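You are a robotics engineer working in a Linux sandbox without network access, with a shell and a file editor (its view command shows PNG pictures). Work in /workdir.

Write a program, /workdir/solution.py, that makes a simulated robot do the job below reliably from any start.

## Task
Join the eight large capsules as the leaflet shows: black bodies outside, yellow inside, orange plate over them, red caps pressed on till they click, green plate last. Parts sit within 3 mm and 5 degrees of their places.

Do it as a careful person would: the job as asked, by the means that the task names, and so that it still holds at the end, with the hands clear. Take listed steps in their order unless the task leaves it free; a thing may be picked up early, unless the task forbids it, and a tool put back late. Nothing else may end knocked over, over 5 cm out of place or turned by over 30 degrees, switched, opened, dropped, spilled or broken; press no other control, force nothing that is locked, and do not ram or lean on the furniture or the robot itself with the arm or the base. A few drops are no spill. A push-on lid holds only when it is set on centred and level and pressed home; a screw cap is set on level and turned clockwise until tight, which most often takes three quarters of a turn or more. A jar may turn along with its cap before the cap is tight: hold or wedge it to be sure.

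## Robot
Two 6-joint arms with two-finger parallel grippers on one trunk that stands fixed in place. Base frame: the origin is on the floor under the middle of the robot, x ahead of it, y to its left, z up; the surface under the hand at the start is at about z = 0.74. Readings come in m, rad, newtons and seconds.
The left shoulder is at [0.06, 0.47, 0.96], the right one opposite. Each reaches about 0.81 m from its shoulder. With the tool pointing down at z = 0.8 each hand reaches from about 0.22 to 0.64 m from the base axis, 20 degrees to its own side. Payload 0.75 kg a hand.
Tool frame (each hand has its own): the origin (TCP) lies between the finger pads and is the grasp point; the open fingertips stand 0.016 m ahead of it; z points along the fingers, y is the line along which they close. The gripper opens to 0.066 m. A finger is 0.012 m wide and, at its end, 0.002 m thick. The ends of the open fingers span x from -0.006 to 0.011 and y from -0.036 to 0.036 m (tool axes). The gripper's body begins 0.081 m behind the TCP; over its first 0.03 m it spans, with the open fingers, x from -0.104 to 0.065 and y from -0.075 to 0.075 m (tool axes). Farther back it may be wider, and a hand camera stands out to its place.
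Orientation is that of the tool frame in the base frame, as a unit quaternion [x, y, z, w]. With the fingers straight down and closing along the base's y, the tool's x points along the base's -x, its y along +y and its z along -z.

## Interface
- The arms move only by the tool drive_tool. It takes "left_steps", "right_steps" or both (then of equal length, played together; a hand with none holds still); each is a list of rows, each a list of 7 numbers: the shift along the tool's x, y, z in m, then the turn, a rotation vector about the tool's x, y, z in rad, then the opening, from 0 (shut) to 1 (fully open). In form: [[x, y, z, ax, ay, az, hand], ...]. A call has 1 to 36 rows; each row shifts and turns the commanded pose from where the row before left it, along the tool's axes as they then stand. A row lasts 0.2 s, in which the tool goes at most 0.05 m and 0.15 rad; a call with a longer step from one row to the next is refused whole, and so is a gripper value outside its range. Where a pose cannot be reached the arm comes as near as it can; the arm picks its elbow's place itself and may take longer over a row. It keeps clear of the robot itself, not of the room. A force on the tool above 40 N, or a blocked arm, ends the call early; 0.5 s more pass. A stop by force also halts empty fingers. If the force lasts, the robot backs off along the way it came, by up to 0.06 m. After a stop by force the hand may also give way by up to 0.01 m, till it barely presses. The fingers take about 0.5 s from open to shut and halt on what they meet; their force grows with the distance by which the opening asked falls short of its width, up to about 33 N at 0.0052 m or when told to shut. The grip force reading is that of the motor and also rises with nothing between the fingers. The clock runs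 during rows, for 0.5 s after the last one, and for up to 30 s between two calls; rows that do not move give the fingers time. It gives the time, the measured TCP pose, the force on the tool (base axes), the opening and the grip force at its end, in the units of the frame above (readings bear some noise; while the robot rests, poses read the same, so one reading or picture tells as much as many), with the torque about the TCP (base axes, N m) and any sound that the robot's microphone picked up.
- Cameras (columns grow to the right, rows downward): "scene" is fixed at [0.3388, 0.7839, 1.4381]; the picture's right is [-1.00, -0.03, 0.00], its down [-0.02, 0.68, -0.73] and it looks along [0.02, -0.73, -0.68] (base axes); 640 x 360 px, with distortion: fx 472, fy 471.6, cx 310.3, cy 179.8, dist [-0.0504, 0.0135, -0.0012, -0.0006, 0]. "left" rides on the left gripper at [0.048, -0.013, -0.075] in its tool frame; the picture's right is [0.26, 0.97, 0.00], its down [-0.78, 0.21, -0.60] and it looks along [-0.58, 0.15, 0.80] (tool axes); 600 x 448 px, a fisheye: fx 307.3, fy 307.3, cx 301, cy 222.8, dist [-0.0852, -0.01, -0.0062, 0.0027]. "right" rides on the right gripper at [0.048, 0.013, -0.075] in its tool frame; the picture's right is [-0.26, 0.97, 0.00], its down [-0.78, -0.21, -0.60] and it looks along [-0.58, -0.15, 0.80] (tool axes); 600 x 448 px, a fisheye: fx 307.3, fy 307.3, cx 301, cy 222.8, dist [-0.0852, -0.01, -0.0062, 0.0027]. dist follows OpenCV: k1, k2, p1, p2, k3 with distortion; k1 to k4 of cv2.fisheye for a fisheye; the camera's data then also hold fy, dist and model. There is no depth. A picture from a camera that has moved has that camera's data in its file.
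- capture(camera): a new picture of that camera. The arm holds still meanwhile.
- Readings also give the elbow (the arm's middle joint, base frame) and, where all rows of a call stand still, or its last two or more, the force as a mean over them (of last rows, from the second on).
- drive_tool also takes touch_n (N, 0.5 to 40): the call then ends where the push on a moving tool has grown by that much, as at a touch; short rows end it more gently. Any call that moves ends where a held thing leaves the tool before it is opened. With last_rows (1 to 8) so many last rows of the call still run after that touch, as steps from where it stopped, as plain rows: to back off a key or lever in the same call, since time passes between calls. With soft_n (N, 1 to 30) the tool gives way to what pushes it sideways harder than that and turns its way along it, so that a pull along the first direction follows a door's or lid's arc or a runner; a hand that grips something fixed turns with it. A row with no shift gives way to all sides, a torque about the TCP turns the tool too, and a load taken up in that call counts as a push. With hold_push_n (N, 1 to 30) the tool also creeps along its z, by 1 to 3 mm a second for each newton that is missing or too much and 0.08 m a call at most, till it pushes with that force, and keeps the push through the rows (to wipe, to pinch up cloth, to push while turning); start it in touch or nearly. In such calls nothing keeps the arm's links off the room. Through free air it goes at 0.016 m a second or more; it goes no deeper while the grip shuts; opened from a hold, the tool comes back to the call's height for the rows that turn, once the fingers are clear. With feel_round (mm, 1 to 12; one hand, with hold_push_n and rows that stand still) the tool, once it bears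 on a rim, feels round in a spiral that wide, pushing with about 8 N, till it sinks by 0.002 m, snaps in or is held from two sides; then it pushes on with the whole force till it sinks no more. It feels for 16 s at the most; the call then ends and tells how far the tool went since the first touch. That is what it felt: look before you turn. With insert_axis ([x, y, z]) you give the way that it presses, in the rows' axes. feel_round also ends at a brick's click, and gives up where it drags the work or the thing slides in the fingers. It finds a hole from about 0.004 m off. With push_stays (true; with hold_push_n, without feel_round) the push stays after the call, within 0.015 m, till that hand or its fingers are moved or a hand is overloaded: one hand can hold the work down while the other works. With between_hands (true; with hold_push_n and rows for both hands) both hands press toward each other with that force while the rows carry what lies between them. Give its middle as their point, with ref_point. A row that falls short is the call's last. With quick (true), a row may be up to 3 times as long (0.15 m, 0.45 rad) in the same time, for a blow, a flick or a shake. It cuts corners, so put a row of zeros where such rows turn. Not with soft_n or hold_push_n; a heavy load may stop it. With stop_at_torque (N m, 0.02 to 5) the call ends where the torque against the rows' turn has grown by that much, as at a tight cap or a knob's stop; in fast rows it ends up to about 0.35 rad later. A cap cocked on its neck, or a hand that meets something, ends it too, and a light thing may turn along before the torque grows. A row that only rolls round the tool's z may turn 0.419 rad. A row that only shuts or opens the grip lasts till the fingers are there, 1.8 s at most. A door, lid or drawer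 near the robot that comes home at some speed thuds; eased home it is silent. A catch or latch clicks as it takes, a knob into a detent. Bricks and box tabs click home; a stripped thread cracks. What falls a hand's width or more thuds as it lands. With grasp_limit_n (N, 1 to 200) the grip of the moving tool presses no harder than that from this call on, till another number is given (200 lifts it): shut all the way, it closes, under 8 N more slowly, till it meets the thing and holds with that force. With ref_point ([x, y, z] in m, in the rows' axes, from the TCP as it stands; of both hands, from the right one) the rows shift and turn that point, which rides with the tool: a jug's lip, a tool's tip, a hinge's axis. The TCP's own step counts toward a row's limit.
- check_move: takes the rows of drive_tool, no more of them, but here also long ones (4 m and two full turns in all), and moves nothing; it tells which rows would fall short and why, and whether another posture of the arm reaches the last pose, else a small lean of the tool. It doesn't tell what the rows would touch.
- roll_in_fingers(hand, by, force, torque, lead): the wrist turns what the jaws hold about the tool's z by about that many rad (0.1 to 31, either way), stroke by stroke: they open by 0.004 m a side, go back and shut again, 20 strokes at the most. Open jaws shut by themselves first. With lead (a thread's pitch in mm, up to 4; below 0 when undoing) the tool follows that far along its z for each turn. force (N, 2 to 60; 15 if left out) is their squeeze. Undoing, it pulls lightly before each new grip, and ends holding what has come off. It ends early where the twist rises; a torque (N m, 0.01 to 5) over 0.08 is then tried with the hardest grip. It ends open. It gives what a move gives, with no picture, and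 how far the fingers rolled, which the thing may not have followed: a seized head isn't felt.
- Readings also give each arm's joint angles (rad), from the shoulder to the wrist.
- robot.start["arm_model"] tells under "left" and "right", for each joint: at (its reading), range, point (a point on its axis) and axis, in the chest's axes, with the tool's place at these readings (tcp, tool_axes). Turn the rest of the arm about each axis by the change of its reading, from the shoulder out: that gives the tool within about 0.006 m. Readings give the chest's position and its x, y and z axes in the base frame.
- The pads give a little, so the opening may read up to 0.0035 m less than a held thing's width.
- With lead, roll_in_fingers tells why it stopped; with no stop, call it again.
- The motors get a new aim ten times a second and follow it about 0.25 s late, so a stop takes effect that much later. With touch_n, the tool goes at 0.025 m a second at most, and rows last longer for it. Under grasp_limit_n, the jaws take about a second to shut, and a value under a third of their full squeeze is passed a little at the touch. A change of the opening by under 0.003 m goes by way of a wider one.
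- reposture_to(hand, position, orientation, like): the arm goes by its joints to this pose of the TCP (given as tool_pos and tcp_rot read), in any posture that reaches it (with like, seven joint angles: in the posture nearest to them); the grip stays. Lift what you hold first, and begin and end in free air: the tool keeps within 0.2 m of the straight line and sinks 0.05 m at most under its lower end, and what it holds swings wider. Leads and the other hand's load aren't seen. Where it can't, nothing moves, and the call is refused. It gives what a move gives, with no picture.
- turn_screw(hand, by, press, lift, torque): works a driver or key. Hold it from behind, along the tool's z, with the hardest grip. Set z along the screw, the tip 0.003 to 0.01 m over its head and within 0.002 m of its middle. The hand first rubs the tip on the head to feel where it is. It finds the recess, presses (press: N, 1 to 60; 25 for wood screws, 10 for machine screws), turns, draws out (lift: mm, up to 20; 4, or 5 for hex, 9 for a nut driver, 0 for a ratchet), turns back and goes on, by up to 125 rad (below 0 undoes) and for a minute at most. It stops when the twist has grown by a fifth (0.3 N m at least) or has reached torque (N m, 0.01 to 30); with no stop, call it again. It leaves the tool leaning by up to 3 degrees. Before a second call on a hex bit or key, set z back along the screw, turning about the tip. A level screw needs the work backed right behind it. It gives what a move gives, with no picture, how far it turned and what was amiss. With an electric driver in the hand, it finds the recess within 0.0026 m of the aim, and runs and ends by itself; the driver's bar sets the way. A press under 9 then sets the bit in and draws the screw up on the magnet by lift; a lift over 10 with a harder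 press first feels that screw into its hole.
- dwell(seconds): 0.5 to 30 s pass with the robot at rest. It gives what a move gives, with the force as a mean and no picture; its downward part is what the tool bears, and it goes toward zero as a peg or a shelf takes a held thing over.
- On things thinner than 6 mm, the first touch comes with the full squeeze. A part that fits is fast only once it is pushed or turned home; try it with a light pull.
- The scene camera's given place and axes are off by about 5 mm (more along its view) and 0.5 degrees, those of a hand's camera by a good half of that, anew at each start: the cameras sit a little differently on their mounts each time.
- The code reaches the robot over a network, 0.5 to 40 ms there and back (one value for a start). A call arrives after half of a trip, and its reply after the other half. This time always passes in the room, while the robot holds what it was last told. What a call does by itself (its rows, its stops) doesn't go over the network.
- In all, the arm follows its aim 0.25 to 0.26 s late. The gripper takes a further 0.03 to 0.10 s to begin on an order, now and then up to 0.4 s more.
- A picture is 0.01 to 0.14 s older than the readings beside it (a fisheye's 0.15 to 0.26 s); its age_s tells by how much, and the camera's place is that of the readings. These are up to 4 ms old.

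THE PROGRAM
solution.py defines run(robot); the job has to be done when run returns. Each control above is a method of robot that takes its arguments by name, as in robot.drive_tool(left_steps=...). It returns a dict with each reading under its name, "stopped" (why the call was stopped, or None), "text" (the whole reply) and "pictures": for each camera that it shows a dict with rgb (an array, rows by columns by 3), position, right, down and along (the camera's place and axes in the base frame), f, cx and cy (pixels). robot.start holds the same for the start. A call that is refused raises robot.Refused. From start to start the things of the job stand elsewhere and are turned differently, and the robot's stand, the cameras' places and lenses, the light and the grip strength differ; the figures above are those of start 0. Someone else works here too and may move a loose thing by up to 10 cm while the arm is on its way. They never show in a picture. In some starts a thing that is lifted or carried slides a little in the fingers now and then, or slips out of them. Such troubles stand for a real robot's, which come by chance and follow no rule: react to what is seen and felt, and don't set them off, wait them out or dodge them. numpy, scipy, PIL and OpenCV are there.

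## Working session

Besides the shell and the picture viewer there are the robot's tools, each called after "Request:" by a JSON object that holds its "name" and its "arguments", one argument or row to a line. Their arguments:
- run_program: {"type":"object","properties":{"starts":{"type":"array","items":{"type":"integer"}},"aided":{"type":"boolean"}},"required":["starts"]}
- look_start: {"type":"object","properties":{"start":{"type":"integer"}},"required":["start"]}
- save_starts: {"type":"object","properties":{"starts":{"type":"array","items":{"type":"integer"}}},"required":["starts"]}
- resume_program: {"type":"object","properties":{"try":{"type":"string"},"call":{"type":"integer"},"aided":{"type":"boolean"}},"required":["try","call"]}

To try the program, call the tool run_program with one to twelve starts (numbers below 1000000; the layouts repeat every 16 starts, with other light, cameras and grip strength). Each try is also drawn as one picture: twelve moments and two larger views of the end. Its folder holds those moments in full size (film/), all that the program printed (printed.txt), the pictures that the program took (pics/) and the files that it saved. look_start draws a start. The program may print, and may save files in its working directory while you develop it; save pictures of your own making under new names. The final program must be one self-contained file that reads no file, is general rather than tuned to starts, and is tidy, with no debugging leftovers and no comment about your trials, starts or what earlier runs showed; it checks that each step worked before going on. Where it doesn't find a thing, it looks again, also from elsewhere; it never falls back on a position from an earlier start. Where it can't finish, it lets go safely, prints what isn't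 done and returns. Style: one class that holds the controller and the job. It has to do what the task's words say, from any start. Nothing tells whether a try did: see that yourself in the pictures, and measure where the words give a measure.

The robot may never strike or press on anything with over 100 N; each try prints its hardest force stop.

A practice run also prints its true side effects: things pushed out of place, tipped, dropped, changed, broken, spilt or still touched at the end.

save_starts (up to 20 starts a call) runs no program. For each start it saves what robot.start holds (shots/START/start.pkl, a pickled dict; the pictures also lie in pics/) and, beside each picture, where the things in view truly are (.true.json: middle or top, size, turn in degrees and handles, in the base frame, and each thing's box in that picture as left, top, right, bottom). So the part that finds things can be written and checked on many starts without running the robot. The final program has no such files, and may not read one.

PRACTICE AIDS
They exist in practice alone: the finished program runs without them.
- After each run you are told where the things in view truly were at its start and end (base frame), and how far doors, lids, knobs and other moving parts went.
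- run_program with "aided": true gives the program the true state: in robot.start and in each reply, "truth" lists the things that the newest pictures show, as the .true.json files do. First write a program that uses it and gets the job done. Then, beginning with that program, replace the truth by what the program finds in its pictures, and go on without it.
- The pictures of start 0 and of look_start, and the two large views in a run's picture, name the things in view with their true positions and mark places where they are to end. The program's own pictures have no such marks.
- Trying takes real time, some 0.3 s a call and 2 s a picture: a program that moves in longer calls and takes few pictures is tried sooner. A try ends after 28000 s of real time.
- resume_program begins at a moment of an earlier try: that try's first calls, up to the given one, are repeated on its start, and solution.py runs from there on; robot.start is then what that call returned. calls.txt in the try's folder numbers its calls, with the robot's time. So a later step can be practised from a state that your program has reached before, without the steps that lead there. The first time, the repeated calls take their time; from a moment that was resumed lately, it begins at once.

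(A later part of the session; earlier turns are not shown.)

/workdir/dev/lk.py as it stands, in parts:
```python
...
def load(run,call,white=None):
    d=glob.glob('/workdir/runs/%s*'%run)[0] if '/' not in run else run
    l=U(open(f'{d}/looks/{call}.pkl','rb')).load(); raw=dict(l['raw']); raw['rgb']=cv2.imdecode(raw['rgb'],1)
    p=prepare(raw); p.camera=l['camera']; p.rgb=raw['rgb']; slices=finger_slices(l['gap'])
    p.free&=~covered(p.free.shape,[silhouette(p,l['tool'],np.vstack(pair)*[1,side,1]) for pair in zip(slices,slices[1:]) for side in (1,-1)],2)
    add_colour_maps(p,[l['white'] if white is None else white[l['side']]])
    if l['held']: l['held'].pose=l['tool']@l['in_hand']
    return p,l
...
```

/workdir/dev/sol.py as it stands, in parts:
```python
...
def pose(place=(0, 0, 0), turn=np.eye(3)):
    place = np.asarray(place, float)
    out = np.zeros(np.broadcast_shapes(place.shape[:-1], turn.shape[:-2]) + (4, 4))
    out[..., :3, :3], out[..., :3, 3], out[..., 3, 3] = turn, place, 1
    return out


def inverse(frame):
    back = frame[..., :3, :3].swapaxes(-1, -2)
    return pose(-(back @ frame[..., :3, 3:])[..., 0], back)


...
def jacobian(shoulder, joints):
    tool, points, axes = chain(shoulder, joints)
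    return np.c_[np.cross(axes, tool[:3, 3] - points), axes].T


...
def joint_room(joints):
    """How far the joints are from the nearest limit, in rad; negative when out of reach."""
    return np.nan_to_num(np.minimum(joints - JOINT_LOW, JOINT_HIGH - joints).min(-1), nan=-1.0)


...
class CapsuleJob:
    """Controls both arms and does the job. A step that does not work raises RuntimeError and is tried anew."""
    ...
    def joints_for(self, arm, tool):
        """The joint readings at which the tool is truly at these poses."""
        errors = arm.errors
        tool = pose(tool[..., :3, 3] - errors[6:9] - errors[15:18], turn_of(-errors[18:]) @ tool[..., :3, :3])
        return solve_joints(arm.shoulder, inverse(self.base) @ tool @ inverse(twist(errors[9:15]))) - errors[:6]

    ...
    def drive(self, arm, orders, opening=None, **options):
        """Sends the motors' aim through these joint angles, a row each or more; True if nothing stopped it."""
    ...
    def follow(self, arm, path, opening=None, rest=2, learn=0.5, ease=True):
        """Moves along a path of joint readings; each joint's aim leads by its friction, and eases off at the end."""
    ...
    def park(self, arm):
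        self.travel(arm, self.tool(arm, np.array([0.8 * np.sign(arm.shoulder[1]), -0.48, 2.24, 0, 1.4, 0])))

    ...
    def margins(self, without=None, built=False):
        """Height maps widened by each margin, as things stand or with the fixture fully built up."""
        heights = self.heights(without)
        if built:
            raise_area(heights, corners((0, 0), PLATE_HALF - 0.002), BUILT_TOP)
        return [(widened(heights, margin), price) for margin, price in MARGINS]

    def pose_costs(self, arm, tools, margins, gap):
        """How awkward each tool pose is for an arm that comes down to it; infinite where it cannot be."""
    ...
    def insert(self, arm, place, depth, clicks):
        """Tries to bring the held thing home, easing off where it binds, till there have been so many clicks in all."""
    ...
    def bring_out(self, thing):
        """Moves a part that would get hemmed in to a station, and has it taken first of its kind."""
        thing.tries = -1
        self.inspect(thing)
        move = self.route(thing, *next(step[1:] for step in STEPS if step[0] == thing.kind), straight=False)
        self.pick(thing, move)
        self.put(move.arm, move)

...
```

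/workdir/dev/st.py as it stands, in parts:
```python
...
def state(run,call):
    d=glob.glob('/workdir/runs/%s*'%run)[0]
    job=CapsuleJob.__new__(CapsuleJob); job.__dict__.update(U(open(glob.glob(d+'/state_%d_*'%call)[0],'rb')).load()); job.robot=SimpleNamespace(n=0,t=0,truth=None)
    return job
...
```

```bash
cd /workdir; cat src/e_parts.py; cat dev/ed.py dev/build.py dev/ins.py dev/lk.py dev/st.py dev/plan_test.py
```

```text
# ---------------------------------------------------------------------------------------------- finding parts

BOARD_SPOTS = np.array([(x, y, BOARD) for x in np.arange(-0.18, 0.12, 0.01) for y in np.arange(-0.3, 0.3, 0.01)])
BOARD_SPOTS = BOARD_SPOTS[height_at(widened(fixture_heights(), 0.02), BOARD_SPOTS) < BOARD + 0.001]
SOCKETS = np.vstack([np.c_[RACK_HOLES, [BOARD] * 8], np.c_[HOLES, [STEEL_TOP] * 8]]) + BODY.half * UP
TABLE_GRID = np.dstack(np.meshgrid(np.arange(-0.28, 0.3, 0.004), np.arange(-0.58, 0.58, 0.004), 0, indexing="ij"))
TABLE_GRID[..., 2] = np.maximum(height_at(floor_levels(), TABLE_GRID), BOARD) + 0.013


def ramp(values, middle, width):
    return np.clip((values - middle) / width + 0.5, 0, 1)


def sharpened(values):
    """A map with each soft edge made into a step at its middle."""
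    high, low = cv2.dilate(values, np.ones((7, 7))), cv2.erode(values, np.ones((7, 7)))
    return low + (high - low) * ramp((values - low) / (high - low + 1e-6), 0.5, 0.3)


def in_view(picture, points):
    ahead = unit(apply(inverse(picture.camera), points))[..., 2] > 0.55
    return ahead & lookup(picture.free, pixels_of(picture, points))


def in_sight(picture, points, heights):
    """Which points show in a picture steeply enough, with nothing of the height map before them."""
    sight = picture.camera[:3, 3] - points
    between = points + sight * np.linspace(0.03, 0.4, 8)[:, None, None]
    return in_view(picture, points) & (unit(sight)[:, 2] > 0.55) & (height_at(heights, between) < between[..., 2]).all(0)


def board_colour(picture):
    """The colour features of the white board's brighter half, in a list that is empty if too little of it shows."""
    seen = BOARD_SPOTS[in_view(picture, BOARD_SPOTS)]
    if len(seen) < 60:
        return []
    features = lookup(picture.features, pixels_of(picture, seen))
    return [np.median(features[features[:, 0] >= np.median(features[:, 0])], 0)]


def add_colour_maps(picture, whites):
    """Notes how much each pixel looks like each kind of thing, and masks off what is dark beyond the table."""
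    white = np.median(whites or [(5.35, 0.1, 0.03)], 0).astype(np.float32)
    light, warmth, green = np.moveaxis(picture.features - white, -1, 0)
    red_green, green_blue = warmth / 2 - green, warmth / 2 + green
    tests = {"red": [ramp(-green, 0.2, 0.2)],
             "yellow": [ramp(np.maximum(green_blue, sharpened(green_blue)), 0.54, 0.2), ramp(-red_green, -0.56, 0.12), ramp(red_green, 0.05, 0.1)],
             "black": [ramp(-light, 0.8, 0.4), ramp(-np.abs(red_green - 0.03), -0.22, 0.1),
                       ramp(-np.abs(green_blue - 0.03), -0.25, 0.1)],
             "orange": [ramp(red_green, 0.45, 0.2), ramp(green, -0.1, 0.1), ramp(green_blue, 0.3, 0.2)],
             "green": [ramp(green, 0.16, 0.12), ramp(-red_green, 0.15, 0.1)]}
    tests["hollow"] = tests["red"] + [ramp(white[0] + white[2] - np.log(picture.colour[..., 1] + 15), 1.8, 0.3)]
    picture.maps = {kind: np.minimum.reduce(maps) for kind, maps in tests.items()}
    picture.unhidden, dark = picture.free.copy(), np.nonzero(picture.free & (picture.maps["black"] > 0))
    if len(dark[0]):
        picture.free[dark] = on_level(picture, np.c_[dark[::-1]], TABLE)[:, 0] > TABLE_EDGE + 0.002


def contour(pixels):
    return cv2.convexHull(np.asarray(pixels, np.float32))[:, 0]


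def silhouette(picture, frame, points):
    return contour(pixels_of(picture, apply(frame, points)))


def covered(shape, polygons, margin=0):
    """The mask of the pixels in convex polygons and within a margin round them."""
    mask = np.zeros(shape[:2], np.uint8)
    for polygon in polygons:
        polygon = np.rint(polygon.clip(-2000, 2000) * 16).astype(np.int32)
        cv2.fillConvexPoly(mask, polygon, 1, shift=4)
        cv2.polylines(mask, [np.r_[polygon, polygon[:1]]], False, 1, 2 * margin + 1, shift=4)
    return mask > 0


def without(picture, things):
    """The picture with these things masked off."""
    hidden = covered(picture.free.shape, [silhouette(picture, thing.pose, thing.shape.hull) for thing in things], 2)
    return SimpleNamespace(**{**vars(picture), "free": picture.free & ~hidden})


def solid_outline(kind, count=48):
    """The outline of a body or cap against whatever is neither of its colour nor as dark as the fingers."""
    shape = SHAPES[kind]

    def outline(picture, view):
        facing = (unit(inverse(view)[:3, 3] - shape.hull) * shape.normals).sum(1)
        hull = shape.hull[np.isin(shape.hull[:, 2], shape.hull[facing > 0.3, 2])]
        pixels = project(picture, apply(view, hull))
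        ring = cv2.convexHull(pixels.astype(np.float32), returnPoints=False)[:, 0]
        ring = np.r_[ring, ring[0]]
        way = np.r_[0, np.cumsum(np.linalg.norm(np.diff(pixels[ring], axis=0), axis=1))]
        marks = (np.arange(count) + 0.5) / count * way[-1]
        along = np.array([np.interp(marks, way, column) for column in np.c_[hull[ring], pixels[ring]].T]).T
        points, pixels = along[:, :3], along[:, 3:]
        normals = unit((np.roll(pixels, 1, 0) - np.roll(pixels, -1, 0))[:, ::-1] * [1, -1])
        normals *= np.sign((normals * (pixels - pixels.mean(0))).sum())

        def contrast(lines):
            own, dark = sample(picture.maps[kind], lines), sample(picture.maps["black"], lines)
            return own[:, :-4] - np.maximum(own, dark)[:, 4:]
        return SimpleNamespace(points=points, pixels=pixels, normals=normals, contrast=contrast)
    return outline


def fit_held(picture, kind, frame):
    """The pose of a part between the fingers, which close along its y; it may have slid far from where it was."""
    view, outline, blurs = inverse(picture.camera) @ frame, solid_outline(kind), (4, 2, 1.2, 0.8, 0.6)
    near = fit(picture, view, outline, np.diag([0.0025, 0.0006, 0.0015, 0.01, 0.03, 0.001]), blurs=blurs)
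    far = best_fit(picture, view, outline, np.diag([0.004, 0.0006, 0.006, 0.01, 0.03, 0.001]), np.zeros(3),
                   lattice((-1, 0, 1), 0, (-1.2, 0, 1.2), 0, 0, 0), blurs=blurs, noise=1.0)
    found = far if far.score > 1.25 * near.score + 2 else near
    return frame @ twist(found.step) if found.share > 0.13 else frame


def part_turn(heading, tilt):
    """A part's axes when its top leans toward the heading."""
    return spin(2, heading) @ spin(1, tilt)


def tilt_of(frame):
    return np.arccos(np.clip(frame[2, 2], -1, 1))


def matched(picture, kind, frame, reach):
    """How much of a part's colour lies where it would show, in discs of its width, and where it fits best.

    Its sides count for little where they are seen at a slant, for there they mirror the table.
    """
    shape, eye = SHAPES[kind], apply(inverse(frame), picture.camera[:3, 3])
    pixels = pixels_of(picture, apply(frame, shape.hull))
    facing = (unit(eye - shape.hull) * shape.normals).sum(1)
    low = np.floor(pixels.min(0)) - 1
    size = (np.ceil(pixels.max(0)) - low + 2).astype(int)
    if size.max() > 250 or (facing > 0.4).sum() < 3:
        return -1.0, frame

    def tally(name, polygon, price):
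        stencil = cv2.resize(covered(3 * size[::-1], [(polygon - low) * 3 + 1]).astype(np.float32), size, interpolation=cv2.INTER_AREA)
        window = np.dstack(np.meshgrid(*(start + np.arange(-reach, length + reach) for start, length in zip(low, size))))
        return cv2.matchTemplate((lookup(picture.maps[name], window) - np.float32(price)) * lookup(picture.free, window), stencil, cv2.TM_CCORR)

    scores = 1.2 * tally(kind, contour(pixels), 0.2) + 0.8 * tally(kind, contour(pixels[facing > 0.4]), 0.95)
    if shape.mouth is not None:
        scores -= tally("hollow", contour(pixels), 0)
        if facing[0] > 0.1:
            scores += 2.5 * tally("hollow", silhouette(picture, frame, shape.mouth), 0.1)
    near = np.maximum(scores - scores.max() + 0.02 * abs(scores.max()) + 1e-3, 0)
    shift = (np.indices(near.shape)[::-1] * near).sum((1, 2)) / near.sum() - reach
    place = on_level(picture, pixels_of(picture, frame[:3, 3]) + shift, frame[2, 3])[0]
    return scores.max() / (np.pi * (picture.focal[0] * shape.radius / np.linalg.norm(eye)) ** 2), pose(place, frame[:3, :3])


def rest_height(shape, turn):
    return -(shape.hull @ turn[2]).min()


def tilted(shape, spot, tilt):
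    """A part's poses, by heading, when it leans on the level where it would stand upright at the spot."""
    turns = part_turn(HEADINGS, tilt)
    return pose(spot + (rest_height(shape, turns[0]) - shape.half) * UP, turns)


def resting(picture, kind, pixel, level, tilt, heading, reach):
    """A part that rests on a level at this tilt and heading, matched near a pixel."""
    turn = part_turn(heading, tilt)
    place = on_level(picture, pixel, level + rest_height(SHAPES[kind], turn))[0]
    score, frame = matched(picture, kind, pose(place, turn), reach)
    return SimpleNamespace(kind=kind, pose=frame, heading=heading, score=score, lead=0.0, sure=True)


def best_rest(picture, kind, pixel, level, reach):
    """The likeliest of the ways a part may rest, with its lead over the one whose top points elsewhere."""
    found = []
    for tilt in SHAPES[kind].tilts:
        def rated(heading):
            return resting(picture, kind, pixel, level, tilt, heading, reach)
        options = [rated(heading) for heading in np.arange(12 if 0 < tilt < np.pi else 1) * np.pi / 6]
        first = max(options, key=lambda option: option.score)
        for option in [first] + [other for other in options if np.cos(other.heading - first.heading) < -0.99]:
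            for step in (0.26, 0.13, 0.06) if len(options) > 1 else ():
                option = max(option, rated(option.heading - step), rated(option.heading + step), key=lambda one: one.score)
            found.append(option)
    found[0].score += 0.35 * (SHAPES[kind] is BODY)
    best = max(found, key=lambda option: option.score)
    best.lead = best.score - max(other.score for other in found if other.pose[:3, 2] @ best.pose[:3, 2] < 0.6)
    return best


def surround(picture, pixels):
    """Pixels a little outside a patch."""
    spokes = ring_edges([(0, 0)], 0, 1, 0, count=24)[:, :2]
    return pixels[(pixels @ spokes.T).argmax(0)] + 3.5 * spokes


def in_socket(picture, kind, pixel):
    """A body that stands in the hole of a rack or of the base plate that shows nearest to a pixel, or None.

    From straight above, an empty hole looks just like a black body; such a sighting is not sure.
    """
    socket = SOCKETS[np.linalg.norm(pixels_of(picture, SOCKETS + BODY.half * UP) - pixel, axis=1).argmin()]
    score, frame = matched(picture, kind, pose(socket), 8)
    if score > 0.6 and np.linalg.norm(frame[:3, 3] - socket) < 0.002:
        sure = kind != "black" or unit(picture.camera[:3, 3] - socket)[2] < 0.97
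        return SimpleNamespace(kind=kind, pose=pose(socket), score=score, lead=1.0, sure=sure)
    return None


def sightings(picture, kind, floor, ground):
    """The parts of a kind in a picture; how they rest is told only for those seen closely from above."""
    shape, holes, light = SHAPES[kind], pixels_of(picture, SOCKETS - 0.006 * UP), picture.features[..., 0]
    mask = cv2.morphologyEx((picture.free & (picture.maps[kind] > 0.5)).astype(np.uint8), cv2.MORPH_OPEN, np.ones((3, 3)))
    for pixels in patches(mask, 20):
        middle, ring = pixels.mean(0), surround(picture, pixels)
        spot = on_level(picture, middle, BOARD + shape.half)
        sight, level = picture.camera[:3, 3] - spot[0], float(height_at(floor, spot[0]))
        distance = np.linalg.norm(sight)
        size = picture.focal[0] * shape.radius / distance
        if not (1.8 < len(pixels) / size ** 2 < 16 and level > 0 and in_sight(picture, spot + 0.02 * UP, ground)[0]):
            continue
        close = distance < 0.2 and sight[2] > 0.88 * distance and lookup(picture.unhidden, ring).all()
        hole_gap, reach = np.linalg.norm(holes - middle, axis=1).min() / size, int(size * 1.2) + 1
        seen = in_socket(picture, kind, middle) if shape is BODY and distance < 0.33 and hole_gap < 3 else None
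        if not seen:
            blurred = np.percentile(lookup(light, ring), 40) - np.median(lookup(light, pixels)) < 0.42
            if kind == "black" and (hole_gap < 1 or blurred):
                continue
            seen = best_rest(picture, kind, middle, level, reach) if close else resting(picture, kind, middle, level, 0, 0, reach)
        seen.doubt = distance * (0.3 + np.arccos(sight[2] / distance)) + (not close)
        if seen.score > 0.45:
            yield seen


def best_box(evidence):
    """The level pose of the plate-sized box on the table grid that holds the most evidence, and how full it is."""
    best = (-1.0, None)
    for heading in np.arange(36) * np.pi / 36:
        stencil = covered((53, 53), [corners((0, 0), PLATE_HALF, heading)[:, ::-1] / 0.004 + 26]).astype(np.float32)
        sums = cv2.filter2D(evidence, -1, stencil / stencil.sum(), borderType=cv2.BORDER_CONSTANT)
        if sums.max() > best[0]:
            best = sums.max(), pose(TABLE_GRID.reshape(-1, 3)[sums.argmax()], spin(2, heading))
    return best


def sub(p,*pairs):
    s=open('/workdir/'+p).read()
    for a,b in zip(pairs[::2],pairs[1::2]):
        if isinstance(a,tuple):
            i=s.index(a[0]); j=s.index(a[1],i) if a[1] else len(s); s=s[:i]+b+s[j:]
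        else:
            assert s.count(a)==1,(p,a,s.count(a)); s=s.replace(a,b)
    open('/workdir/'+p,'w').write(s)
import glob
def build(out='/workdir/dev/sol.py'):
    open(out,'w').write(''.join(open(f).read() for f in sorted(glob.glob('/workdir/src/*.py'))))
build()
import sys,re,glob,collections
kinds=sys.argv[2].split(',')
for f in sorted(glob.glob('/workdir/runs/%s*/dev.log'%sys.argv[1])):
    kind=None; out=[]; cur=[]; side=''
    for l in open(f):
        m=re.search(r'(STEP \d+|EARLY) (\w+)',l)
        if m: kind=m.group(2)
        m=re.search(r'route (\w)\w+ cost \S+ (final|via).*pitch (-?\d+)',l)
        if m:
            if cur: out.append(head+'/'.join(cur))
            cur=[]; head=m.group(1)+m.group(3)+':'; final=m.group(2)=='final'
        m=re.search(r'lower left (\S+) (click)?',l)
        if m and kind in kinds and final: cur.append('%d%s'%(round(float(m.group(1))),'c' if m.group(2) else ''))
    if cur: out.append(head+'/'.join(cur))
    print(f.split('/')[-2][9:],' '.join(o if len(o)<50 else o[:44]+'..%d'%o.count('/') for o in out))
"""lk.py RUN call,call,... [cols scale crop] : overlays of believed things on looks"""
import build,sys
from wrap import *
from mont import mont
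def load(run,call,white=None):
    d=glob.glob('/workdir/runs/%s*'%run)[0] if '/' not in run else run
    l=U(open(f'{d}/looks/{call}.pkl','rb')).load(); raw=dict(l['raw']); raw['rgb']=cv2.imdecode(raw['rgb'],1)
    p=prepare(raw); p.camera=l['camera']; p.rgb=raw['rgb']; slices=finger_slices(l['gap'])
    p.free&=~covered(p.free.shape,[silhouette(p,l['tool'],np.vstack(pair)*[1,side,1]) for pair in zip(slices,slices[1:]) for side in (1,-1)],2)
    add_colour_maps(p,[l['white'] if white is None else white[l['side']]])
    if l['held']: l['held'].pose=l['tool']@l['in_hand']
    return p,l
def calls(d): return sorted(int(os.path.basename(f)[:-4]) for f in glob.glob(d+'/looks/*.pkl'))
def whites(d):
    W={'left':[],'right':[]}
    for c in calls(d)[:14]:
        p,l=load(d,c); W[l['side']]+=board_colour(p)
    return {k:np.median(v,0) for k,v in W.items()}
def draw(p,l,scale=1,extra=(),over=True):
    im=cv2.resize(p.rgb,None,fx=scale,fy=scale,interpolation=cv2.INTER_CUBIC)
    def poly(px,c): cv2.polylines(im,[np.rint(((px+.5)*scale-.5)*16).astype(np.int32)],True,c,1,cv2.LINE_AA,4)
    if over:
        for t in l['things']+([l['held']] if l['held'] else [])+list(extra):
            if unit(apply(inverse(p.camera),t.pose[:3,3]))[2]<0.4: continue
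            if t.kind in PLATES:
                for q in pixels_of(p,apply(t.pose,t.shape.edges[:,:3])): cv2.circle(im,tuple(np.rint((q+.5)*scale-.5).astype(int).tolist()),1,(0,255,255),-1)
            else: poly(silhouette(p,t.pose,t.shape.hull),(0,255,255))
    return im
if __name__=='__main__':
    cv2.imwrite('/workdir/v/a.png',np.zeros((8,8),np.uint8))
    a=sys.argv; cols=int(a[3]) if len(a)>3 else 2; sc=float(a[4]) if len(a)>4 else 1; crop=eval(a[5]) if len(a)>5 else None; ims=[]
    for c in a[2].split(','):
        p,l=load(a[1],c.strip('n')); im=draw(p,l,sc,over='n' not in c)
        if crop: x0,y0,x1,y1=(int(v*sc) for v in crop); im=im[y0:y1,x0:x1].copy()
        cv2.putText(im,c,(4,14),0,0.5,(255,0,255),1); ims.append(im)
    while len(ims)%cols: ims.append(ims[0]*0)
    cv2.imwrite('/workdir/v/a.png',np.vstack([np.hstack(ims[i:i+cols]) for i in range(0,len(ims),cols)])[...,::-1])
from lk import *
def state(run,call):
    d=glob.glob('/workdir/runs/%s*'%run)[0]
    job=CapsuleJob.__new__(CapsuleJob); job.__dict__.update(U(open(glob.glob(d+'/state_%d_*'%call)[0],'rb')).load()); job.robot=SimpleNamespace(n=0,t=0,truth=None)
    return job
def show(job): print(' '.join('%s%s%d'%(t.kind[0],tuple((t.pose[:3,3]*1e3).round().astype(int).tolist()),np.degrees(tilt_of(t.pose))) for t in job.things if not t.seated))
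from off import *
import json
from multiprocessing import Pool
OS={0:(.47,.01),3:(.47,.01),6:(.47,.01),1:(.52,.11),2:(.52,-.04),4:(.52,-.04),9:(.52,-.04),5:(.57,.11),7:(.47,-.09),11:(.47,-.09),8:(.52,.06),10:(.52,.06),12:(.52,.06),13:(.52,-.09),14:(.57,.01),15:(.52,.01)}
KIND={'large charcoal capsule body':'black','large turmeric capsule body':'yellow','large red cap':'red','large middle plate':'orange','large capping plate':'green'}
CC=pickle.load(open('/workdir/dev/pics.pkl','rb'))
def world(n):
    job=CapsuleJob(Fake(n)); O=np.r_[OS[n],0]; job.base=inverse(pose(O)); job.ground=job.surroundings()
    ts=[t for c in ('scene','left','right') for t in json.load(open(f'/workdir/shots/{n}/pics/000_{c}.true.json'))['things']]
    ts+=[t for l in CC if l['tag']=='005' and l['run'].endswith('start%d'%n) for t in l['truth'] or []]
    for t in ts:
        k=KIND[t['name']]; c=t['centre']-O
        if any(np.linalg.norm(c-o.pose[:3,3])<0.004 for o in job.things): continue
        if k in PARTS: job.add_thing(k,pose(c,part_turn(np.radians(t['yaw']),np.radians(t['tilt']))),0.1)
        else: job.add_thing(k,pose(c if t['tilt']<2 else c+0.004*UP,spin(2,np.radians(t['yaw']+90))),0.1)
    return job
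def test(n):
    job=world(n); out=f'{n} {OS[n]} ';t0=time.time()
    for th in [t for t in job.things if t.kind in PARTS and job.gets_hemmed_in(t)]:
        try:
            m=job.route(th,*next(s[1:] for s in STEPS if s[0]==th.kind),False); cs=job.pose_costs(m.arm,m.places@inverse(m.grip),job.margins(th),m.way.release)+m.extras
            out+='[early %s%s %.1f] '%(th.kind[0],(th.pose[:2,3]*1e3).round(),m.cost); th.pose=m.places[cs.argmin()]
        except RuntimeError: out+='[earlyFAIL] '
    for kind,seat,depth in STEPS:
        c=sorted(job.loose(kind),key=lambda t:np.linalg.norm(t.pose[:3,3]-seat))
        if not c: out+='- '; continue
        th=c[0]; out+=kind[0]+('' if tilt_of(th.pose)<.1 else '(%d)'%np.degrees(tilt_of(th.pose)))
        for _ in range(5):
            try: m=job.route(th,seat,depth)
            except RuntimeError: out+='FAIL%s'%(th.pose[:3,3]*1e3).round(); job.forget(th); break
            job.working=m.arm.side
            cs=job.pose_costs(m.arm,m.places@inverse(m.grip),job.margins(th),m.way.release)+m.extras; th.pose=m.places[cs.argmin()]
            out+=m.arm.side[0].upper()+'%.1f'%m.cost
            if th.kind=='red' and tilt_of(th.pose)<.5 and tilt_of(th.pose)>.05: out+='~%d'%np.degrees(tilt_of(th.pose)); th.pose=pose(th.pose[:3,3]-(rest_height(CAP,th.pose[:3,:3])-CAP.half)*UP)
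            if m.final: break
        th.seated=True; out+=' '
    return out+' %ds'%(time.time()-t0)
if __name__=='__main__':
    with Pool(2) as p:
        for o in p.imap(test,eval(sys.argv[1])): print(o,flush=True)
```

```bash
cd /workdir
python dev/ins.py 027 yellow,black; python dev/ins.py 027 red,orange,green; grep -c SETBACK runs/027*/dev.log
```

```text
17 l-25:2 l-25:0 l-25:0 l-25:0 l-29:1 l-29:2 l-25:1 l-25:0
18 r-25:2 l-35:2 r-25:1 l-29:2 r-29:2 l-29:0 r-25:0 l-29:4
19 l-35:1 l-25:2 r-40:0 l-25:3 l-29:1 l-14:1 l-29:4 l-25:1
21 l-25:0 l-25:2 l-25:1 l-25:2 l-35:2 l-29:1 l-29:4 l-25:3
23 r-25:2 r-25:2 r-25:1 r-25:1 r-19:3 l-29:2 r-25:0 l-35:1
25 r-35:0 l-35:9/7/9 r-25:1 l-45:6/6/9
26 l-29:2 l-25:11/12/1 l-25:1 l-25:12/2 l-29:2 l-29:2 l-40:4 l-25:1
27 r-35:1 l-35:0 r-25:0 l-35:1 r-35:2 l-40:0 r-25:0 l-35:1
28 l-25:2 l-25:1 l-25:1 l-25:0 l-35:1 l-29:0 l-40:3 l-25:0
29 r-25:0 l-40:4 r-25:1 l-40:0 r-29:1 l-40:3 r-30:1 l-40:1
30 l-40:2 l-35:7/8/2 l-35:0 l-29:3 r54:0 l-29:1 l-45:7/9/4 l-45:-1 l-30:1
31 l-35:7/9/9 l-29:1 l-29:3 l-29:2 l-35:10/2 l-29:1 r-25:2 l-25:2
17 l-24:2 l-29:-1c l-25:-2c l-29:-2c l-25:0/0/0/0/0/0/0/0/0/-1/0/-1/-1/-1/-1/-1/-..28 l-25:-2c r-35:-2c l-25:11/-2c l-25:-1c l-25:-2c l-24:14/14/3
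18 r-29:2 r-25:11/11/12/-2c r-25:-2c r-29:-3c r-35:-1c r-25:-2c r-25:12/-1c r-25:11/-2c r-29:1/-2c r-29:26/3
19 l-20:0 r-25:-2c r-25:-1c r-29:-2c
21 l-30:3 l-35:-2c l-35:-1c l-25:-1c l-25:-1c r-45:12/-1/1 l-25:-2c l-25:-2c l61:-4c l-30:1
23 r-24:1 r0:-2c r-25:-3c r-25:-2c r-25:-2c r-25:-2c r-19:-2c r-25:-2c r-25:-2c r-24:11/12/2
25 
26 l-25:2 l-29:-2c l-25:-1c l-19:12/12/12/12/-2c l-9:-1c r-29:11/-3c r-35:0c r-40:7c/44/4 r-40:-1/-1/-1/-2/-2/-2/-2/-2/-2/-2/-2/-2/-2/..26 l-25:-2/-2/-2/-2/-2/-2/-2/-2/-2/-2/-2/-2/-2/..30 l61:15/14/14/14/14/14/13/13/13/13 l61:14/13/14/13/13/13/13/13/13/12 l61:18/18/18/18/18/15/15/14/14/14
27 r-24:0 r0:-1c r-29:11/-2c r-25:-2c r-25:-1c r-25:-2c r-25:-1c r5:-3c l-25:0c r-20:15/14/2
28 l-30:2 l-29:-1c r-40:13/-1c l-25:-2c l-25:11/-1c r-29:12/-1c r-40:-1c r-40:-2c l-25:-1c l-30:14/14/4
29 r-19:2 r-25:-2c r-25:-3c r-25:-2c r-29:11/12/11/10/-2c r-25:11/12/11/11/11/11/-2/-2/-2/-1c r-25:-2c r61:-2c r61:22/17/10/16/13/13/13/13/11/11 r-25:-3c r-29:33/14/2
30 
31 l-35:2 r-25:-2c r-29:10/-2c r-40:0c r-40:12/12/-1c r-25:-2c r-25:-2c r-35:0c
runs/027_start17/dev.log:1
runs/027_start18/dev.log:1
runs/027_start19/dev.log:34
runs/027_start21/dev.log:1
runs/027_start23/dev.log:0
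runs/027_start25/dev.log:22
runs/027_start26/dev.log:14
runs/027_start27/dev.log:2
runs/027_start28/dev.log:1
runs/027_start29/dev.log:3
runs/027_start30/dev.log:17
runs/027_start31/dev.log:9
```

```bash
cd /workdir; grep -h SETBACK runs/027*/dev.log | sed 's/^ *[0-9]* *[0-9]* //' | sort | uniq -c | sort -rn; for s in 25 30; do echo == $s; grep -n "SETBACK\|STEP" runs/027_start$s/dev.log | head -40 | cut -c1-120; done
```

```text
     13 SETBACK do_step there is no way to take the yellow part
     13 SETBACK do_step there is no way to take the black part
     12 SETBACK rise the right arm does not reach there
      9 SETBACK do_step there is no way to take the red part
      8 SETBACK do_step the yellow part is not where it was seen
      7 SETBACK view the right arm has no free way
      7 SETBACK do_step the red part is not where it was seen
      7 SETBACK do_step the red part does not go into its place
      4 SETBACK set_aside the red part sits badly in the hand
      3 SETBACK do_step the black part is not where it was seen
      3 SETBACK do_step a part is not in its seat
      2 SETBACK inspect the green part is not where it was seen
      2 SETBACK do_step the right arm does not reach there
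      2 SETBACK do_step the fingers did not take the red part properly
      1 SETBACK view the right arm was stopped: stopped in row 5 (right hand): the force on the tool passed its limit at 55 N (the readings are from after the stop); the commanded pose is now the measured one
      1 SETBACK view the right arm was stopped: stopped in row 5 (right hand): the arm was blocked; the commanded pose is now the measured one
      1 SETBACK set_aside the yellow part sits badly in the hand
      1 SETBACK park the right arm has no free way
      1 SETBACK do_step the yellow part sits badly in the hand
      1 SETBACK do_step the right arm has no free way
      1 SETBACK do_step the left arm was stopped: stopped in row 6 (left hand): the force on the tool passed its limit at 40 N (the readings are from after the stop); the commanded pose is now the measured one
      1 SETBACK do_step the left arm was stopped: stopped in row 4 (left hand): the force on the tool passed its limit at 50 N (the readings are from after the stop); the commanded pose is now the measured one
      1 SETBACK do_step the left arm was stopped: stopped in row 4 (left hand): the force on the tool passed its limit at 40 N (the readings are from after the stop); the commanded pose is now the measured one
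      1 SETBACK do_step the green part has moved
      1 SETBACK do_step the fingers did not take the black part properly
      1 SETBACK do_step the black part has moved
      1 SETBACK bring_out the red part has moved
== 25
13:  62   123 STEP 0 yellow
15:  70   142 SETBACK do_step the yellow part is not where it was seen
16:  71   144 STEP 0 yellow
29: 106   201 STEP 1 yellow
47: 159   291 SETBACK do_step a part is not in its seat
48: 160   292 STEP 1 yellow
67: 204   362 SETBACK do_step a part is not in its seat
68: 205   364 STEP 1 yellow
70: 207   366 SETBACK do_step there is no way to take the yellow part
71: 208   368 STEP 1 yellow
73: 210   370 SETBACK do_step there is no way to take the yellow part
74: 211   372 STEP 1 yellow
88: 248   426 STEP 2 yellow
90: 253   441 SETBACK do_step there is no way to take the yellow part
91: 254   443 STEP 2 yellow
92: 262   456 SETBACK do_step the yellow part is not where it was seen
93: 263   458 STEP 2 yellow
94: 272   481 SETBACK do_step the yellow part is not where it was seen
95: 273   483 STEP 2 yellow
97: 277   488 SETBACK do_step there is no way to take the yellow part
98: 278   490 STEP 2 yellow
99: 287   509 SETBACK do_step the yellow part is not where it was seen
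100: 288   511 STEP 2 yellow
103: 313   582 SETBACK do_step the yellow part is not where it was seen
104: 314   584 STEP 2 yellow
107: 324   597 SETBACK do_step the yellow part is not where it was seen
108: 325   599 STEP 2 yellow
112: 331   612 SETBACK do_step there is no way to take the yellow part
113: 332   614 STEP 2 yellow
114: 340   628 SETBACK do_step the yellow part is not where it was seen
115: 341   630 STEP 2 yellow
119: 347   638 SETBACK do_step there is no way to take the yellow part
120: 348   640 STEP 2 yellow
122: 350   642 SETBACK do_step there is no way to take the yellow part
123: 351   644 STEP 2 yellow
125: 353   646 SETBACK do_step there is no way to take the yellow part
126: 354   647 STEP 2 yellow
128: 356   650 SETBACK do_step there is no way to take the yellow part
129: 357   652 STEP 2 yellow
137: 399   781 SETBACK do_step there is no way to take the yellow part
== 30
2:  38    77 STEP 0 yellow
16:  72   132 STEP 1 yellow
30: 115   190 STEP 2 yellow
45: 145   245 STEP 3 yellow
59: 175   282 STEP 4 black
72: 212   351 STEP 5 black
84: 241   401 STEP 6 black
104: 288   486 SETBACK do_step a part is not in its seat
105: 289   488 STEP 6 black
118: 319   542 SETBACK do_step the left arm was stopped: stopped in row 4 (left hand): the force on the tool passed its 
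124: 338   572 STEP 6 black
130: 351   602 SETBACK do_step the fingers did not take the black part properly
131: 353   605 STEP 6 black
135: 358   619 SETBACK do_step there is no way to take the black part
136: 359   621 STEP 6 black
138: 361   623 SETBACK do_step there is no way to take the black part
139: 362   625 STEP 6 black
140: 372   655 SETBACK do_step the black part is not where it was seen
141: 373   657 STEP 6 black
156: 416   735 STEP 7 black
158: 418   737 SETBACK do_step there is no way to take the black part
159: 419   739 STEP 7 black
165: 459   853 SETBACK do_step there is no way to take the black part
166: 460   855 STEP 7 black
168: 462   857 SETBACK do_step there is no way to take the black part
169: 463   858 STEP 7 black
171: 465   860 SETBACK do_step there is no way to take the black part
172: 466   862 STEP 7 black
174: 468   864 SETBACK do_step there is no way to take the black part
175: 469   866 STEP 7 black
177: 471   868 SETBACK do_step there is no way to take the black part
178: 472   870 STEP 7 black
180: 474   872 SETBACK do_step there is no way to take the black part
181: 475   874 STEP 7 black
183: 477   876 SETBACK do_step there is no way to take the black part
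184: 478   878 STEP 7 black
186: 480   880 SETBACK do_step there is no way to take the black part
187: 481   882 STEP 7 black
189: 483   884 SETBACK do_step there is no way to take the black part
190: 484   886 STEP 7 black
```

```bash
cd /workdir; sed -n 29,72p runs/027_start25/dev.log | cut -c1-260; echo; sed -n 84,104p runs/027_start30/dev.log | cut -c1-260; echo; grep -n "lower left" runs/027_start31/dev.log | head -4 | cut -c1-260
```

```text
 106   201 STEP 1 yellow
 110   219   inspect (-58.3,196.0,769.0) lead 1.54 true-est(0.3,-0.0,0.0) tilt 0/0
 110   219   route left cost 0.4 final pitch -35
 112   222   confirm sc 1.11 moved (0.4,0.2,0.0) true-est(-0.1,-0.3,0.0) tilt 0/0
 114   224   confirm sc 1.25 moved (-0.4,0.3,0.0) true-est(0.3,-0.5,0.0) tilt 0/0
 116   226   settle n 2 (0.1,-0.7,0.8)
 121   232   hold gap 12.8 sc 16 sh 0.34 chg (0.2,-0.0,0.2) [-0.  -0.1 -0. ] true-est(-0.9,-0.1,0.3) tilt 0/0
 123   237   hold gap 12.8 sc 10 sh 0.22 chg (-0.2,-0.1,-0.1) [-0.  0. -0.] true-est(-0.5,0.2,-0.1) tilt 0/0
 125   239   hold gap 12.8 sc 9 sh 0.19 chg (-0.2,0.1,-0.1) [0. 0. 0.] true-est(-0.1,0.1,-0.0) tilt 0/0
 129   244   settle n 4 (-0.0,-0.0,-0.7)
 134   250   lower left 9.2  (1.1,-1.0,18.7)3 (1.0,-0.5,15.3)2 (0.8,0.0,12.2)3 (0.4,0.5,8.9)2 (1.4,-0.5,9.2)4
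 140   258   lower left 7.1  (0.4,0.3,14.2)3 (1.5,0.1,13.6)3 (1.2,0.1,9.7)3 (0.8,0.1,7.2)4 (0.9,0.0,7.1)5
 145   264   lower left 8.9  (1.4,-0.7,10.2)2 (1.6,-0.6,9.0)5 (1.8,-1.0,8.8)6 (1.8,-1.2,8.9)6
 150   270   is_seated False sc 1.26 true-est(1.0,-1.0,0.0) tilt 16/0
 153   283   is_seated False sc 1.10 true-est(1.0,-1.0,0.0) tilt 16/0
 155   286   is_seated False sc 1.14 true-est(1.0,-1.0,0.0) tilt 16/0
 157   288   is_seated False sc 1.14 true-est(1.0,-1.0,0.0) tilt 16/0
 159   291   is_seated False sc 1.12 true-est(1.0,-1.0,0.0) tilt 16/0
 159   291 SETBACK do_step a part is not in its seat
 160   292 STEP 1 yellow
 162   295    look sc 7 sh 0.06 step (-0.8,-0.1,-0.3)
 162   295   inspect (-183.6,135.9,769.0) lead 1.52 true-est(0.6,0.1,0.0) tilt 0/0
 162   295   route right cost 1.1 final pitch -25
 165   306    look sc 14 sh 0.25 step (0.4,-0.1,-0.2)
 165   306   confirm sc 1.08 moved (1.0,-1.2,0.0) true-est(-0.5,1.3,0.0) tilt 0/0
 167   308    look sc 10 sh 0.33 step (0.2,0.1,-0.3)
 167   308   confirm sc 1.17 moved (-0.2,-0.2,0.0) true-est(-0.2,1.6,0.0) tilt 0/0
 168   309   settle n 1 (0.9,-0.2,1.8)
 173   315   hold gap 12.9 sc 19 sh 0.40 chg (1.1,0.6,-0.6) [ 0.1 -0.1  0.1] true-est(0.3,1.1,-0.4) tilt 1/0
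 175   318   hold gap 12.9 sc 8 sh 0.18 chg (-1.5,-0.6,2.5) [-0.2  0.  -0.1] true-est(1.0,1.1,0.1) tilt 1/0
 177   320   hold gap 12.9 sc 15 sh 0.32 chg (0.0,-0.0,0.0) [-0. -0. -0.] true-est(0.0,1.1,0.2) tilt 2/1
 186   332   settle n 9 (9.5,-14.6,-4.9)
 191   341   lower left 1.0  (15.5,-18.3,14.1)3 (16.8,-19.0,13.6)6 (22.1,-28.9,2.8)2 (21.6,-24.3,-0.0)2 (21.2,-22.4,1.0)-3
 195   345   is_seated False sc 0.00 true-est(5.0,-21.0,4.0) tilt 90/0
 197   347   is_seated False sc -0.69 true-est(5.0,-21.0,4.0) tilt 90/0
 199   350   is_seated False sc -0.51 true-est(5.0,-21.0,4.0) tilt 90/0
 202   360   is_seated False sc -0.62 true-est(5.0,-21.0,4.0) tilt 90/0
 204   362   is_seated False sc -0.76 true-est(5.0,-21.0,4.0) tilt 90/0
 204   362 SETBACK do_step a part is not in its seat
 205   364 STEP 1 yellow
 207   366   inspect (18.6,-2.4,784.9) lead 0.06 true-est(0.4,-0.6,0.1) tilt 90/90
 207   366 SETBACK do_step there is no way to take the yellow part
 208   368 STEP 1 yellow
 210   370   inspect (68.2,-15.8,758.9) lead 0.06 true-est(-0.2,-0.2,0.1) tilt 90/90

 241   401 STEP 6 black
 243   407   inspect (-188.4,241.7,769.0) lead 1.56 true-est(0.4,0.3,0.0) tilt 0/0
 243   407   route left cost 0.9 final pitch -45
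 245   413   confirm sc 1.43 moved (0.6,-0.3,0.0) true-est(-0.2,0.5,0.0) tilt 0/0
 247   415    look sc 2 sh 0.14 step (-0.1,0.0,0.0)
 247   415   confirm sc 1.64 moved (-0.6,0.8,0.0) true-est(0.4,-0.3,0.0) tilt 0/0
 248   416   settle n 1 (-0.5,0.0,0.5)
 253   423    look sc 6 sh 0.40 step (0.1,0.0,0.1)
 253   423   hold gap 12.6 sc 14 sh 0.29 chg (0.0,0.1,-0.1) [0. 0. 0.] true-est(-0.4,-0.3,1.2) tilt 1/0
 256   432   hold gap 12.6 sc 10 sh 0.22 chg (0.1,0.0,0.0) [0. 0. 0.] true-est(-0.2,-0.3,0.7) tilt 0/0
 258   434   hold gap 12.6 sc 9 sh 0.19 chg (-0.0,-0.0,0.0) [-0.  0. -0.] true-est(0.0,0.3,0.7) tilt 1/0
 261   438   settle n 3 (0.1,0.3,-1.7)
 266   444   lower left 7.0  (1.0,-1.4,16.9)2 (-0.5,-0.4,11.1)3 (-0.9,1.1,8.3)3 (1.6,-1.0,7.7)6 (1.8,-1.3,7.0)7
 269   448   lower left 8.8  (2.3,-1.6,9.9)2 (2.2,-1.9,8.8)8
 274   455   lower left 4.3  (2.8,-1.7,12.0)2 (2.4,-1.9,9.8)4 (2.1,-1.6,6.9)4 (1.5,-0.3,4.3)2
 278   458   is_seated False sc 1.31 true-est(1.0,-1.0,0.0) tilt 15/0
 282   477   is_seated False sc 1.08 true-est(1.0,-1.0,0.0) tilt 15/0
 284   480   is_seated False sc 1.12 true-est(1.0,-1.0,0.0) tilt 15/0
 286   483   is_seated False sc 0.98 true-est(1.0,-1.0,0.0) tilt 15/0
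 288   486   is_seated False sc 1.10 true-est(1.0,-1.0,0.0) tilt 15/0
 288   486 SETBACK do_step a part is not in its seat

17:  79   169   lower left 7.4  (-0.4,-1.5,15.2)2 (-0.8,-1.7,11.6)2 (-0.6,-1.1,8.5)3 (1.1,-1.2,7.8)5 (1.2,-1.3,7.4)9
18:  81   171   lower left 9.2  (2.0,-1.7,9.2)8
19:  85   177   lower left 9.0  (1.9,-1.7,9.8)-1 (2.1,-1.9,9.5)7 (1.8,-1.9,9.0)8
32: 113   218   lower left 1.2  (0.7,-1.8,19.4)2 (0.2,-1.3,16.6)2 (-0.7,-0.4,11.1)2 (-0.5,0.7,8.6)3 (0.6,0.0,0.9)3 (0.1,1.1,1.2)2
```

```bash
cd /workdir; grep -n -B12 -A8 "do_step the yellow part sits badly" runs/027_start27/dev.log | cut -c1-200; ls runs/027_start27/state_* | head -30 | tr '\n' ' '
```

```text
36- 130   249   lower left 0.3  (0.7,0.2,16.6)2 (-0.3,-0.3,11.7)2 (-1.0,-0.8,8.6)2 (-0.1,-0.1,3.6)3 (0.0,-0.2,0.8)3 (0.2,-0.1,0.3)4
37- 134   253   seated true-est(1.0,1.0,0.0) tilt 0/0
38- 134   253 STEP 3 yellow
39- 138   270   inspect (-100.8,363.2,757.0) lead 1.56 true-est(-0.2,-0.2,-0.0) tilt 0/0
40- 138   270   route left cost 0.1 final pitch -35
41- 140   274    look sc 4 sh 0.19 step (0.0,0.0,-0.0)
42- 140   274   confirm sc 1.21 moved (1.3,0.2,0.0) true-est(-1.5,-0.3,-0.0) tilt 0/0
43- 142   276    look sc 2 sh 0.14 step (0.2,0.1,-0.2)
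44- 142   276   confirm sc 1.27 moved (-0.8,0.5,0.0) true-est(-0.7,-0.9,-0.0) tilt 0/0
45- 148   283   settle n 6 (-0.9,-0.9,2.9)
46- 153   290    look sc 0 sh 0.01 step (0.0,0.1,-0.0)
47- 153   290   hold gap 12.9 sc 21 sh 0.44 chg (-0.1,-0.1,-0.2) [-0.  0. -0.] true-est(-0.6,-0.7,-0.6) tilt 1/0
48: 153   290 SETBACK do_step the yellow part sits badly in the hand
49- 155   291    look sc 0 sh 0.00 step (0.0,0.0,-0.0)
50- 155   291   hold gap 12.9 sc 19 sh 0.40 chg (0.1,-0.0,-0.2) [-0. -0. -0.] true-est(-0.8,-1.1,-0.6) tilt 2/1
51- 155   291 SETBACK set_aside the yellow part sits badly in the hand
52- 161   303 STEP 3 yellow
53- 163   305   inspect (-213.8,138.9,757.0) lead 1.35 true-est(0.8,-0.9,-0.0) tilt 0/0
54- 163   305   route left cost 0.1 final pitch -35
55- 165   308    look sc 7 sh 0.34 step (0.1,-0.0,0.2)
56- 165   308   confirm sc 1.17 moved (0.9,-0.5,0.0) true-est(-0.1,-0.4,-0.0) tilt 0/0
runs/027_start27/state_103_t197.90.pkl runs/027_start27/state_134_t252.60.pkl runs/027_start27/state_161_t302.60.pkl runs/027_start27/state_191_t342.30.pkl runs/027_start27/state_230_t408.80.pkl runs/027_start27/state_266_t483.40.pkl runs/027_start27/state_324_t571.60.pkl runs/027_start27/state_360_t633.00.pkl runs/027_start27/state_39_t88.60.pkl runs/027_start27/state_402_t707.60.pkl runs/027_start27/state_433_t753.30.pkl runs/027_start27/state_479_t819.10.pkl runs/027_start27/state_515_t866.10.pkl runs/027_start27/state_552_t918.10.pkl runs/027_start27/state_584_t962.20.pkl runs/027_start27/state_611_t1002.10.pkl runs/027_start27/state_639_t1044.80.pkl runs/027_start27/state_70_t148.50.pkl runs/027_start27/state_719_t1185.80.pkl 
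```

```bash
cd /workdir; cat > solution.py <<'E'
import sys; sys.path.insert(0,'/workdir/dev')
from sol import *
import pickle,re
def run(robot):
    job=CapsuleJob(robot); out=[]; rng=np.random.default_rng(0)
    for arm in job.arms:
        g0=np.array([-.7*np.sign(arm.shoulder[1]),.4,1.2,.1,1.0,.3])
        job.follow(arm,[arm.joints+(g0-arm.joints)*k/20 for k in range(1,21)])
        for i in range(25):
            g=g0+rng.normal(0,.015,6); job.drive(arm,[g]*4)
            r=job.reply; out.append((arm.side,arm.shoulder,arm.joints,g+arm.sag,r[arm.side+'_wrist_force'],r[arm.side+'_moment']))
        job.park(arm)
    pickle.dump(out,open('k.pkl','wb'))
E
python dev/build.py
```

```text
(no output)
```

Request:
{"name": "run_program", "arguments": {
  "starts": [0],
  "aided": true
}}

```text
start 0: the program ran to its end; ended at 88 s after 54 calls; force stops 0; side effects: none; picture: runs/029_start0/film.png
truly, at the start (base frame, m): large charcoal capsule body middle [0.464, 0.371, 0.757], turned 73.0 degrees; large turmeric capsule body middle [0.247, 0.027, 0.757], turned -11.0 degrees; large turmeric capsule body middle [0.278, 0.096, 0.769], turned -41.0 degrees; large charcoal capsule body middle [0.501, 0.209, 0.769], turned -117.0 degrees; large charcoal capsule body middle [0.338, 0.333, 0.757], turned 119.0 degrees; large turmeric capsule body middle [0.258, 0.229, 0.757], turned 29.0 degrees; large turmeric capsule body middle [0.518, 0.335, 0.757], turned 127.0 degrees; large charcoal capsule body middle [0.548, 0.153, 0.769], turned -35.0 degrees; large middle plate middle [0.345, 0.01, 0.767], turned -90.0 degrees; large capping plate middle [0.56, -0.203, 0.77], turned -90.0 degrees; large red cap middle [0.626, -0.261, 0.75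], turned 163.0 degrees; large red cap middle [0.421, -0.246, 0.762], turned 117.0 degrees; large red cap middle [0.404, -0.192, 0.762], turned 146.0 degrees; large red cap middle [0.58, 0.057, 0.762], turned 12.0 degrees; large red cap middle [0.568, 0.016, 0.762], turned -108.0 degrees; large red cap middle [0.571, 0.092, 0.762], turned -118.0 degrees
truly, at the end (base frame, m): large charcoal capsule body middle [0.464, 0.371, 0.757], turned 73.0 degrees; large turmeric capsule body middle [0.247, 0.027, 0.757], turned -11.0 degrees; large turmeric capsule body middle [0.278, 0.096, 0.769], turned -41.0 degrees; large charcoal capsule body middle [0.501, 0.209, 0.769], turned -117.0 degrees; large charcoal capsule body middle [0.338, 0.333, 0.757], turned 119.0 degrees; large turmeric capsule body middle [0.258, 0.229, 0.757], turned 29.0 degrees; large turmeric capsule body middle [0.518, 0.335, 0.757], turned 127.0 degrees; large charcoal capsule body middle [0.548, 0.153, 0.769], turned -35.0 degrees; large middle plate middle [0.345, 0.01, 0.767], turned -90.0 degrees; large capping plate middle [0.56, -0.203, 0.77], turned -90.0 degrees; large red cap middle [0.626, -0.261, 0.75], turned 163.0 degrees; large red cap middle [0.421, -0.246, 0.762], turned 117.0 degrees; large red cap middle [0.404, -0.192, 0.762], turned 146.0 degrees; large red cap middle [0.506, -0.346, 0.75], turned 20.0 degrees; large red cap middle [0.58, 0.057, 0.762], turned 12.0 degrees; large red cap middle [0.568, 0.016, 0.762], turned -108.0 degrees
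```

```bash
cd /workdir/dev; cat > /tmp/k.py <<'E'
import sys; sys.path.insert(0,'/workdir/dev')
from st import *
np.set_printoptions(precision=2)
out=pickle.load(open('/workdir/runs/029_start0/k.pkl','rb'))
for side in ('left','right'):
    o=[x for x in out if x[0]==side]
    lag=np.array([x[3]-x[2] for x in o]); tau=np.array([jacobian(x[1],x[2]).T@np.r_[x[4],x[5]] for x in o])
    for j in range(6):
        p=np.polyfit(lag[:,j],tau[:,j],1); print(side,j,'K %.1f'%-p[0],'r %.2f'%np.corrcoef(lag[:,j],tau[:,j])[0,1],'lag sd %.1f'%(lag[:,j].std()*1e3),'tau sd %.2f'%tau[:,j].std())
# start 27
job=state('027_start27',161); p,l=load('027_start27',153); arm=job.arms[0]; print(l['in_hand'].round(4)*1e3, l['tool'].round(3))
seats=pose(STEPS[3][1],BODY.spins); tools=seats@inverse(l['in_hand']); print(np.sort(np.abs(tools[:,2,1]))[:3],tools[0,2,2])
print(joint_room(job.joints_for(arm,tools)).round(2))
print(job.pose_costs(arm,tools,job.margins(),.021))
E
python /tmp/k.py
```

```text
left 0 K 29.5 r -0.38 lag sd 4.2 tau sd 0.33
left 1 K 8.0 r -0.10 lag sd 10.7 tau sd 0.89
left 2 K 158.7 r -0.74 lag sd 9.1 tau sd 1.95
left 3 K 3.1 r -0.08 lag sd 3.5 tau sd 0.13
left 4 K 40.8 r -0.16 lag sd 5.3 tau sd 1.38
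left 5 K 7.7 r -0.52 lag sd 5.3 tau sd 0.08
right 0 K 37.1 r -0.46 lag sd 4.4 tau sd 0.36
right 1 K 43.0 r -0.46 lag sd 10.9 tau sd 1.03
right 2 K 152.1 r -0.58 lag sd 6.6 tau sd 1.75
right 3 K 9.6 r -0.26 lag sd 3.7 tau sd 0.14
right 4 K 57.1 r -0.19 lag sd 3.9 tau sd 1.16
right 5 K 9.4 r -0.67 lag sd 5.8 tau sd 0.08
[[-823.   -11.9  567.9    3.7]
 [  -7.9  999.9    9.5   -0. ]
 [-568.     3.3 -823.    11. ]
 [   0.     0.     0.  1000. ]] [[-0.72  0.49 -0.49 -0.09]
 [ 0.39  0.87  0.29  0.36]
 [ 0.57  0.02 -0.82  0.81]
 [ 0.    0.    0.    1.  ]]
[0.01 0.01 0.01] -0.8230202412885143
[-1.   -1.   -1.   -1.   -1.   -1.   -1.   -1.   -1.   -1.   -0.07  0.07  0.15  0.2   0.24  0.26  0.01 -0.2   0.08  0.25  0.23  0.19  0.13  0.04 -1.   -1.   -1.   -1.   -1.   -1.   -1.   -1.   -1.
 -1.   -1.   -1.   -1.   -1.   -1.   -1.   -1.   -1.   -1.   -1.   -1.   -1.   -1.   -1.  ]
[inf inf inf inf inf inf inf inf inf inf inf inf inf inf inf inf inf inf inf inf inf inf inf inf inf inf inf inf inf inf inf inf inf inf inf inf inf inf inf inf inf inf inf inf inf inf inf inf]
```

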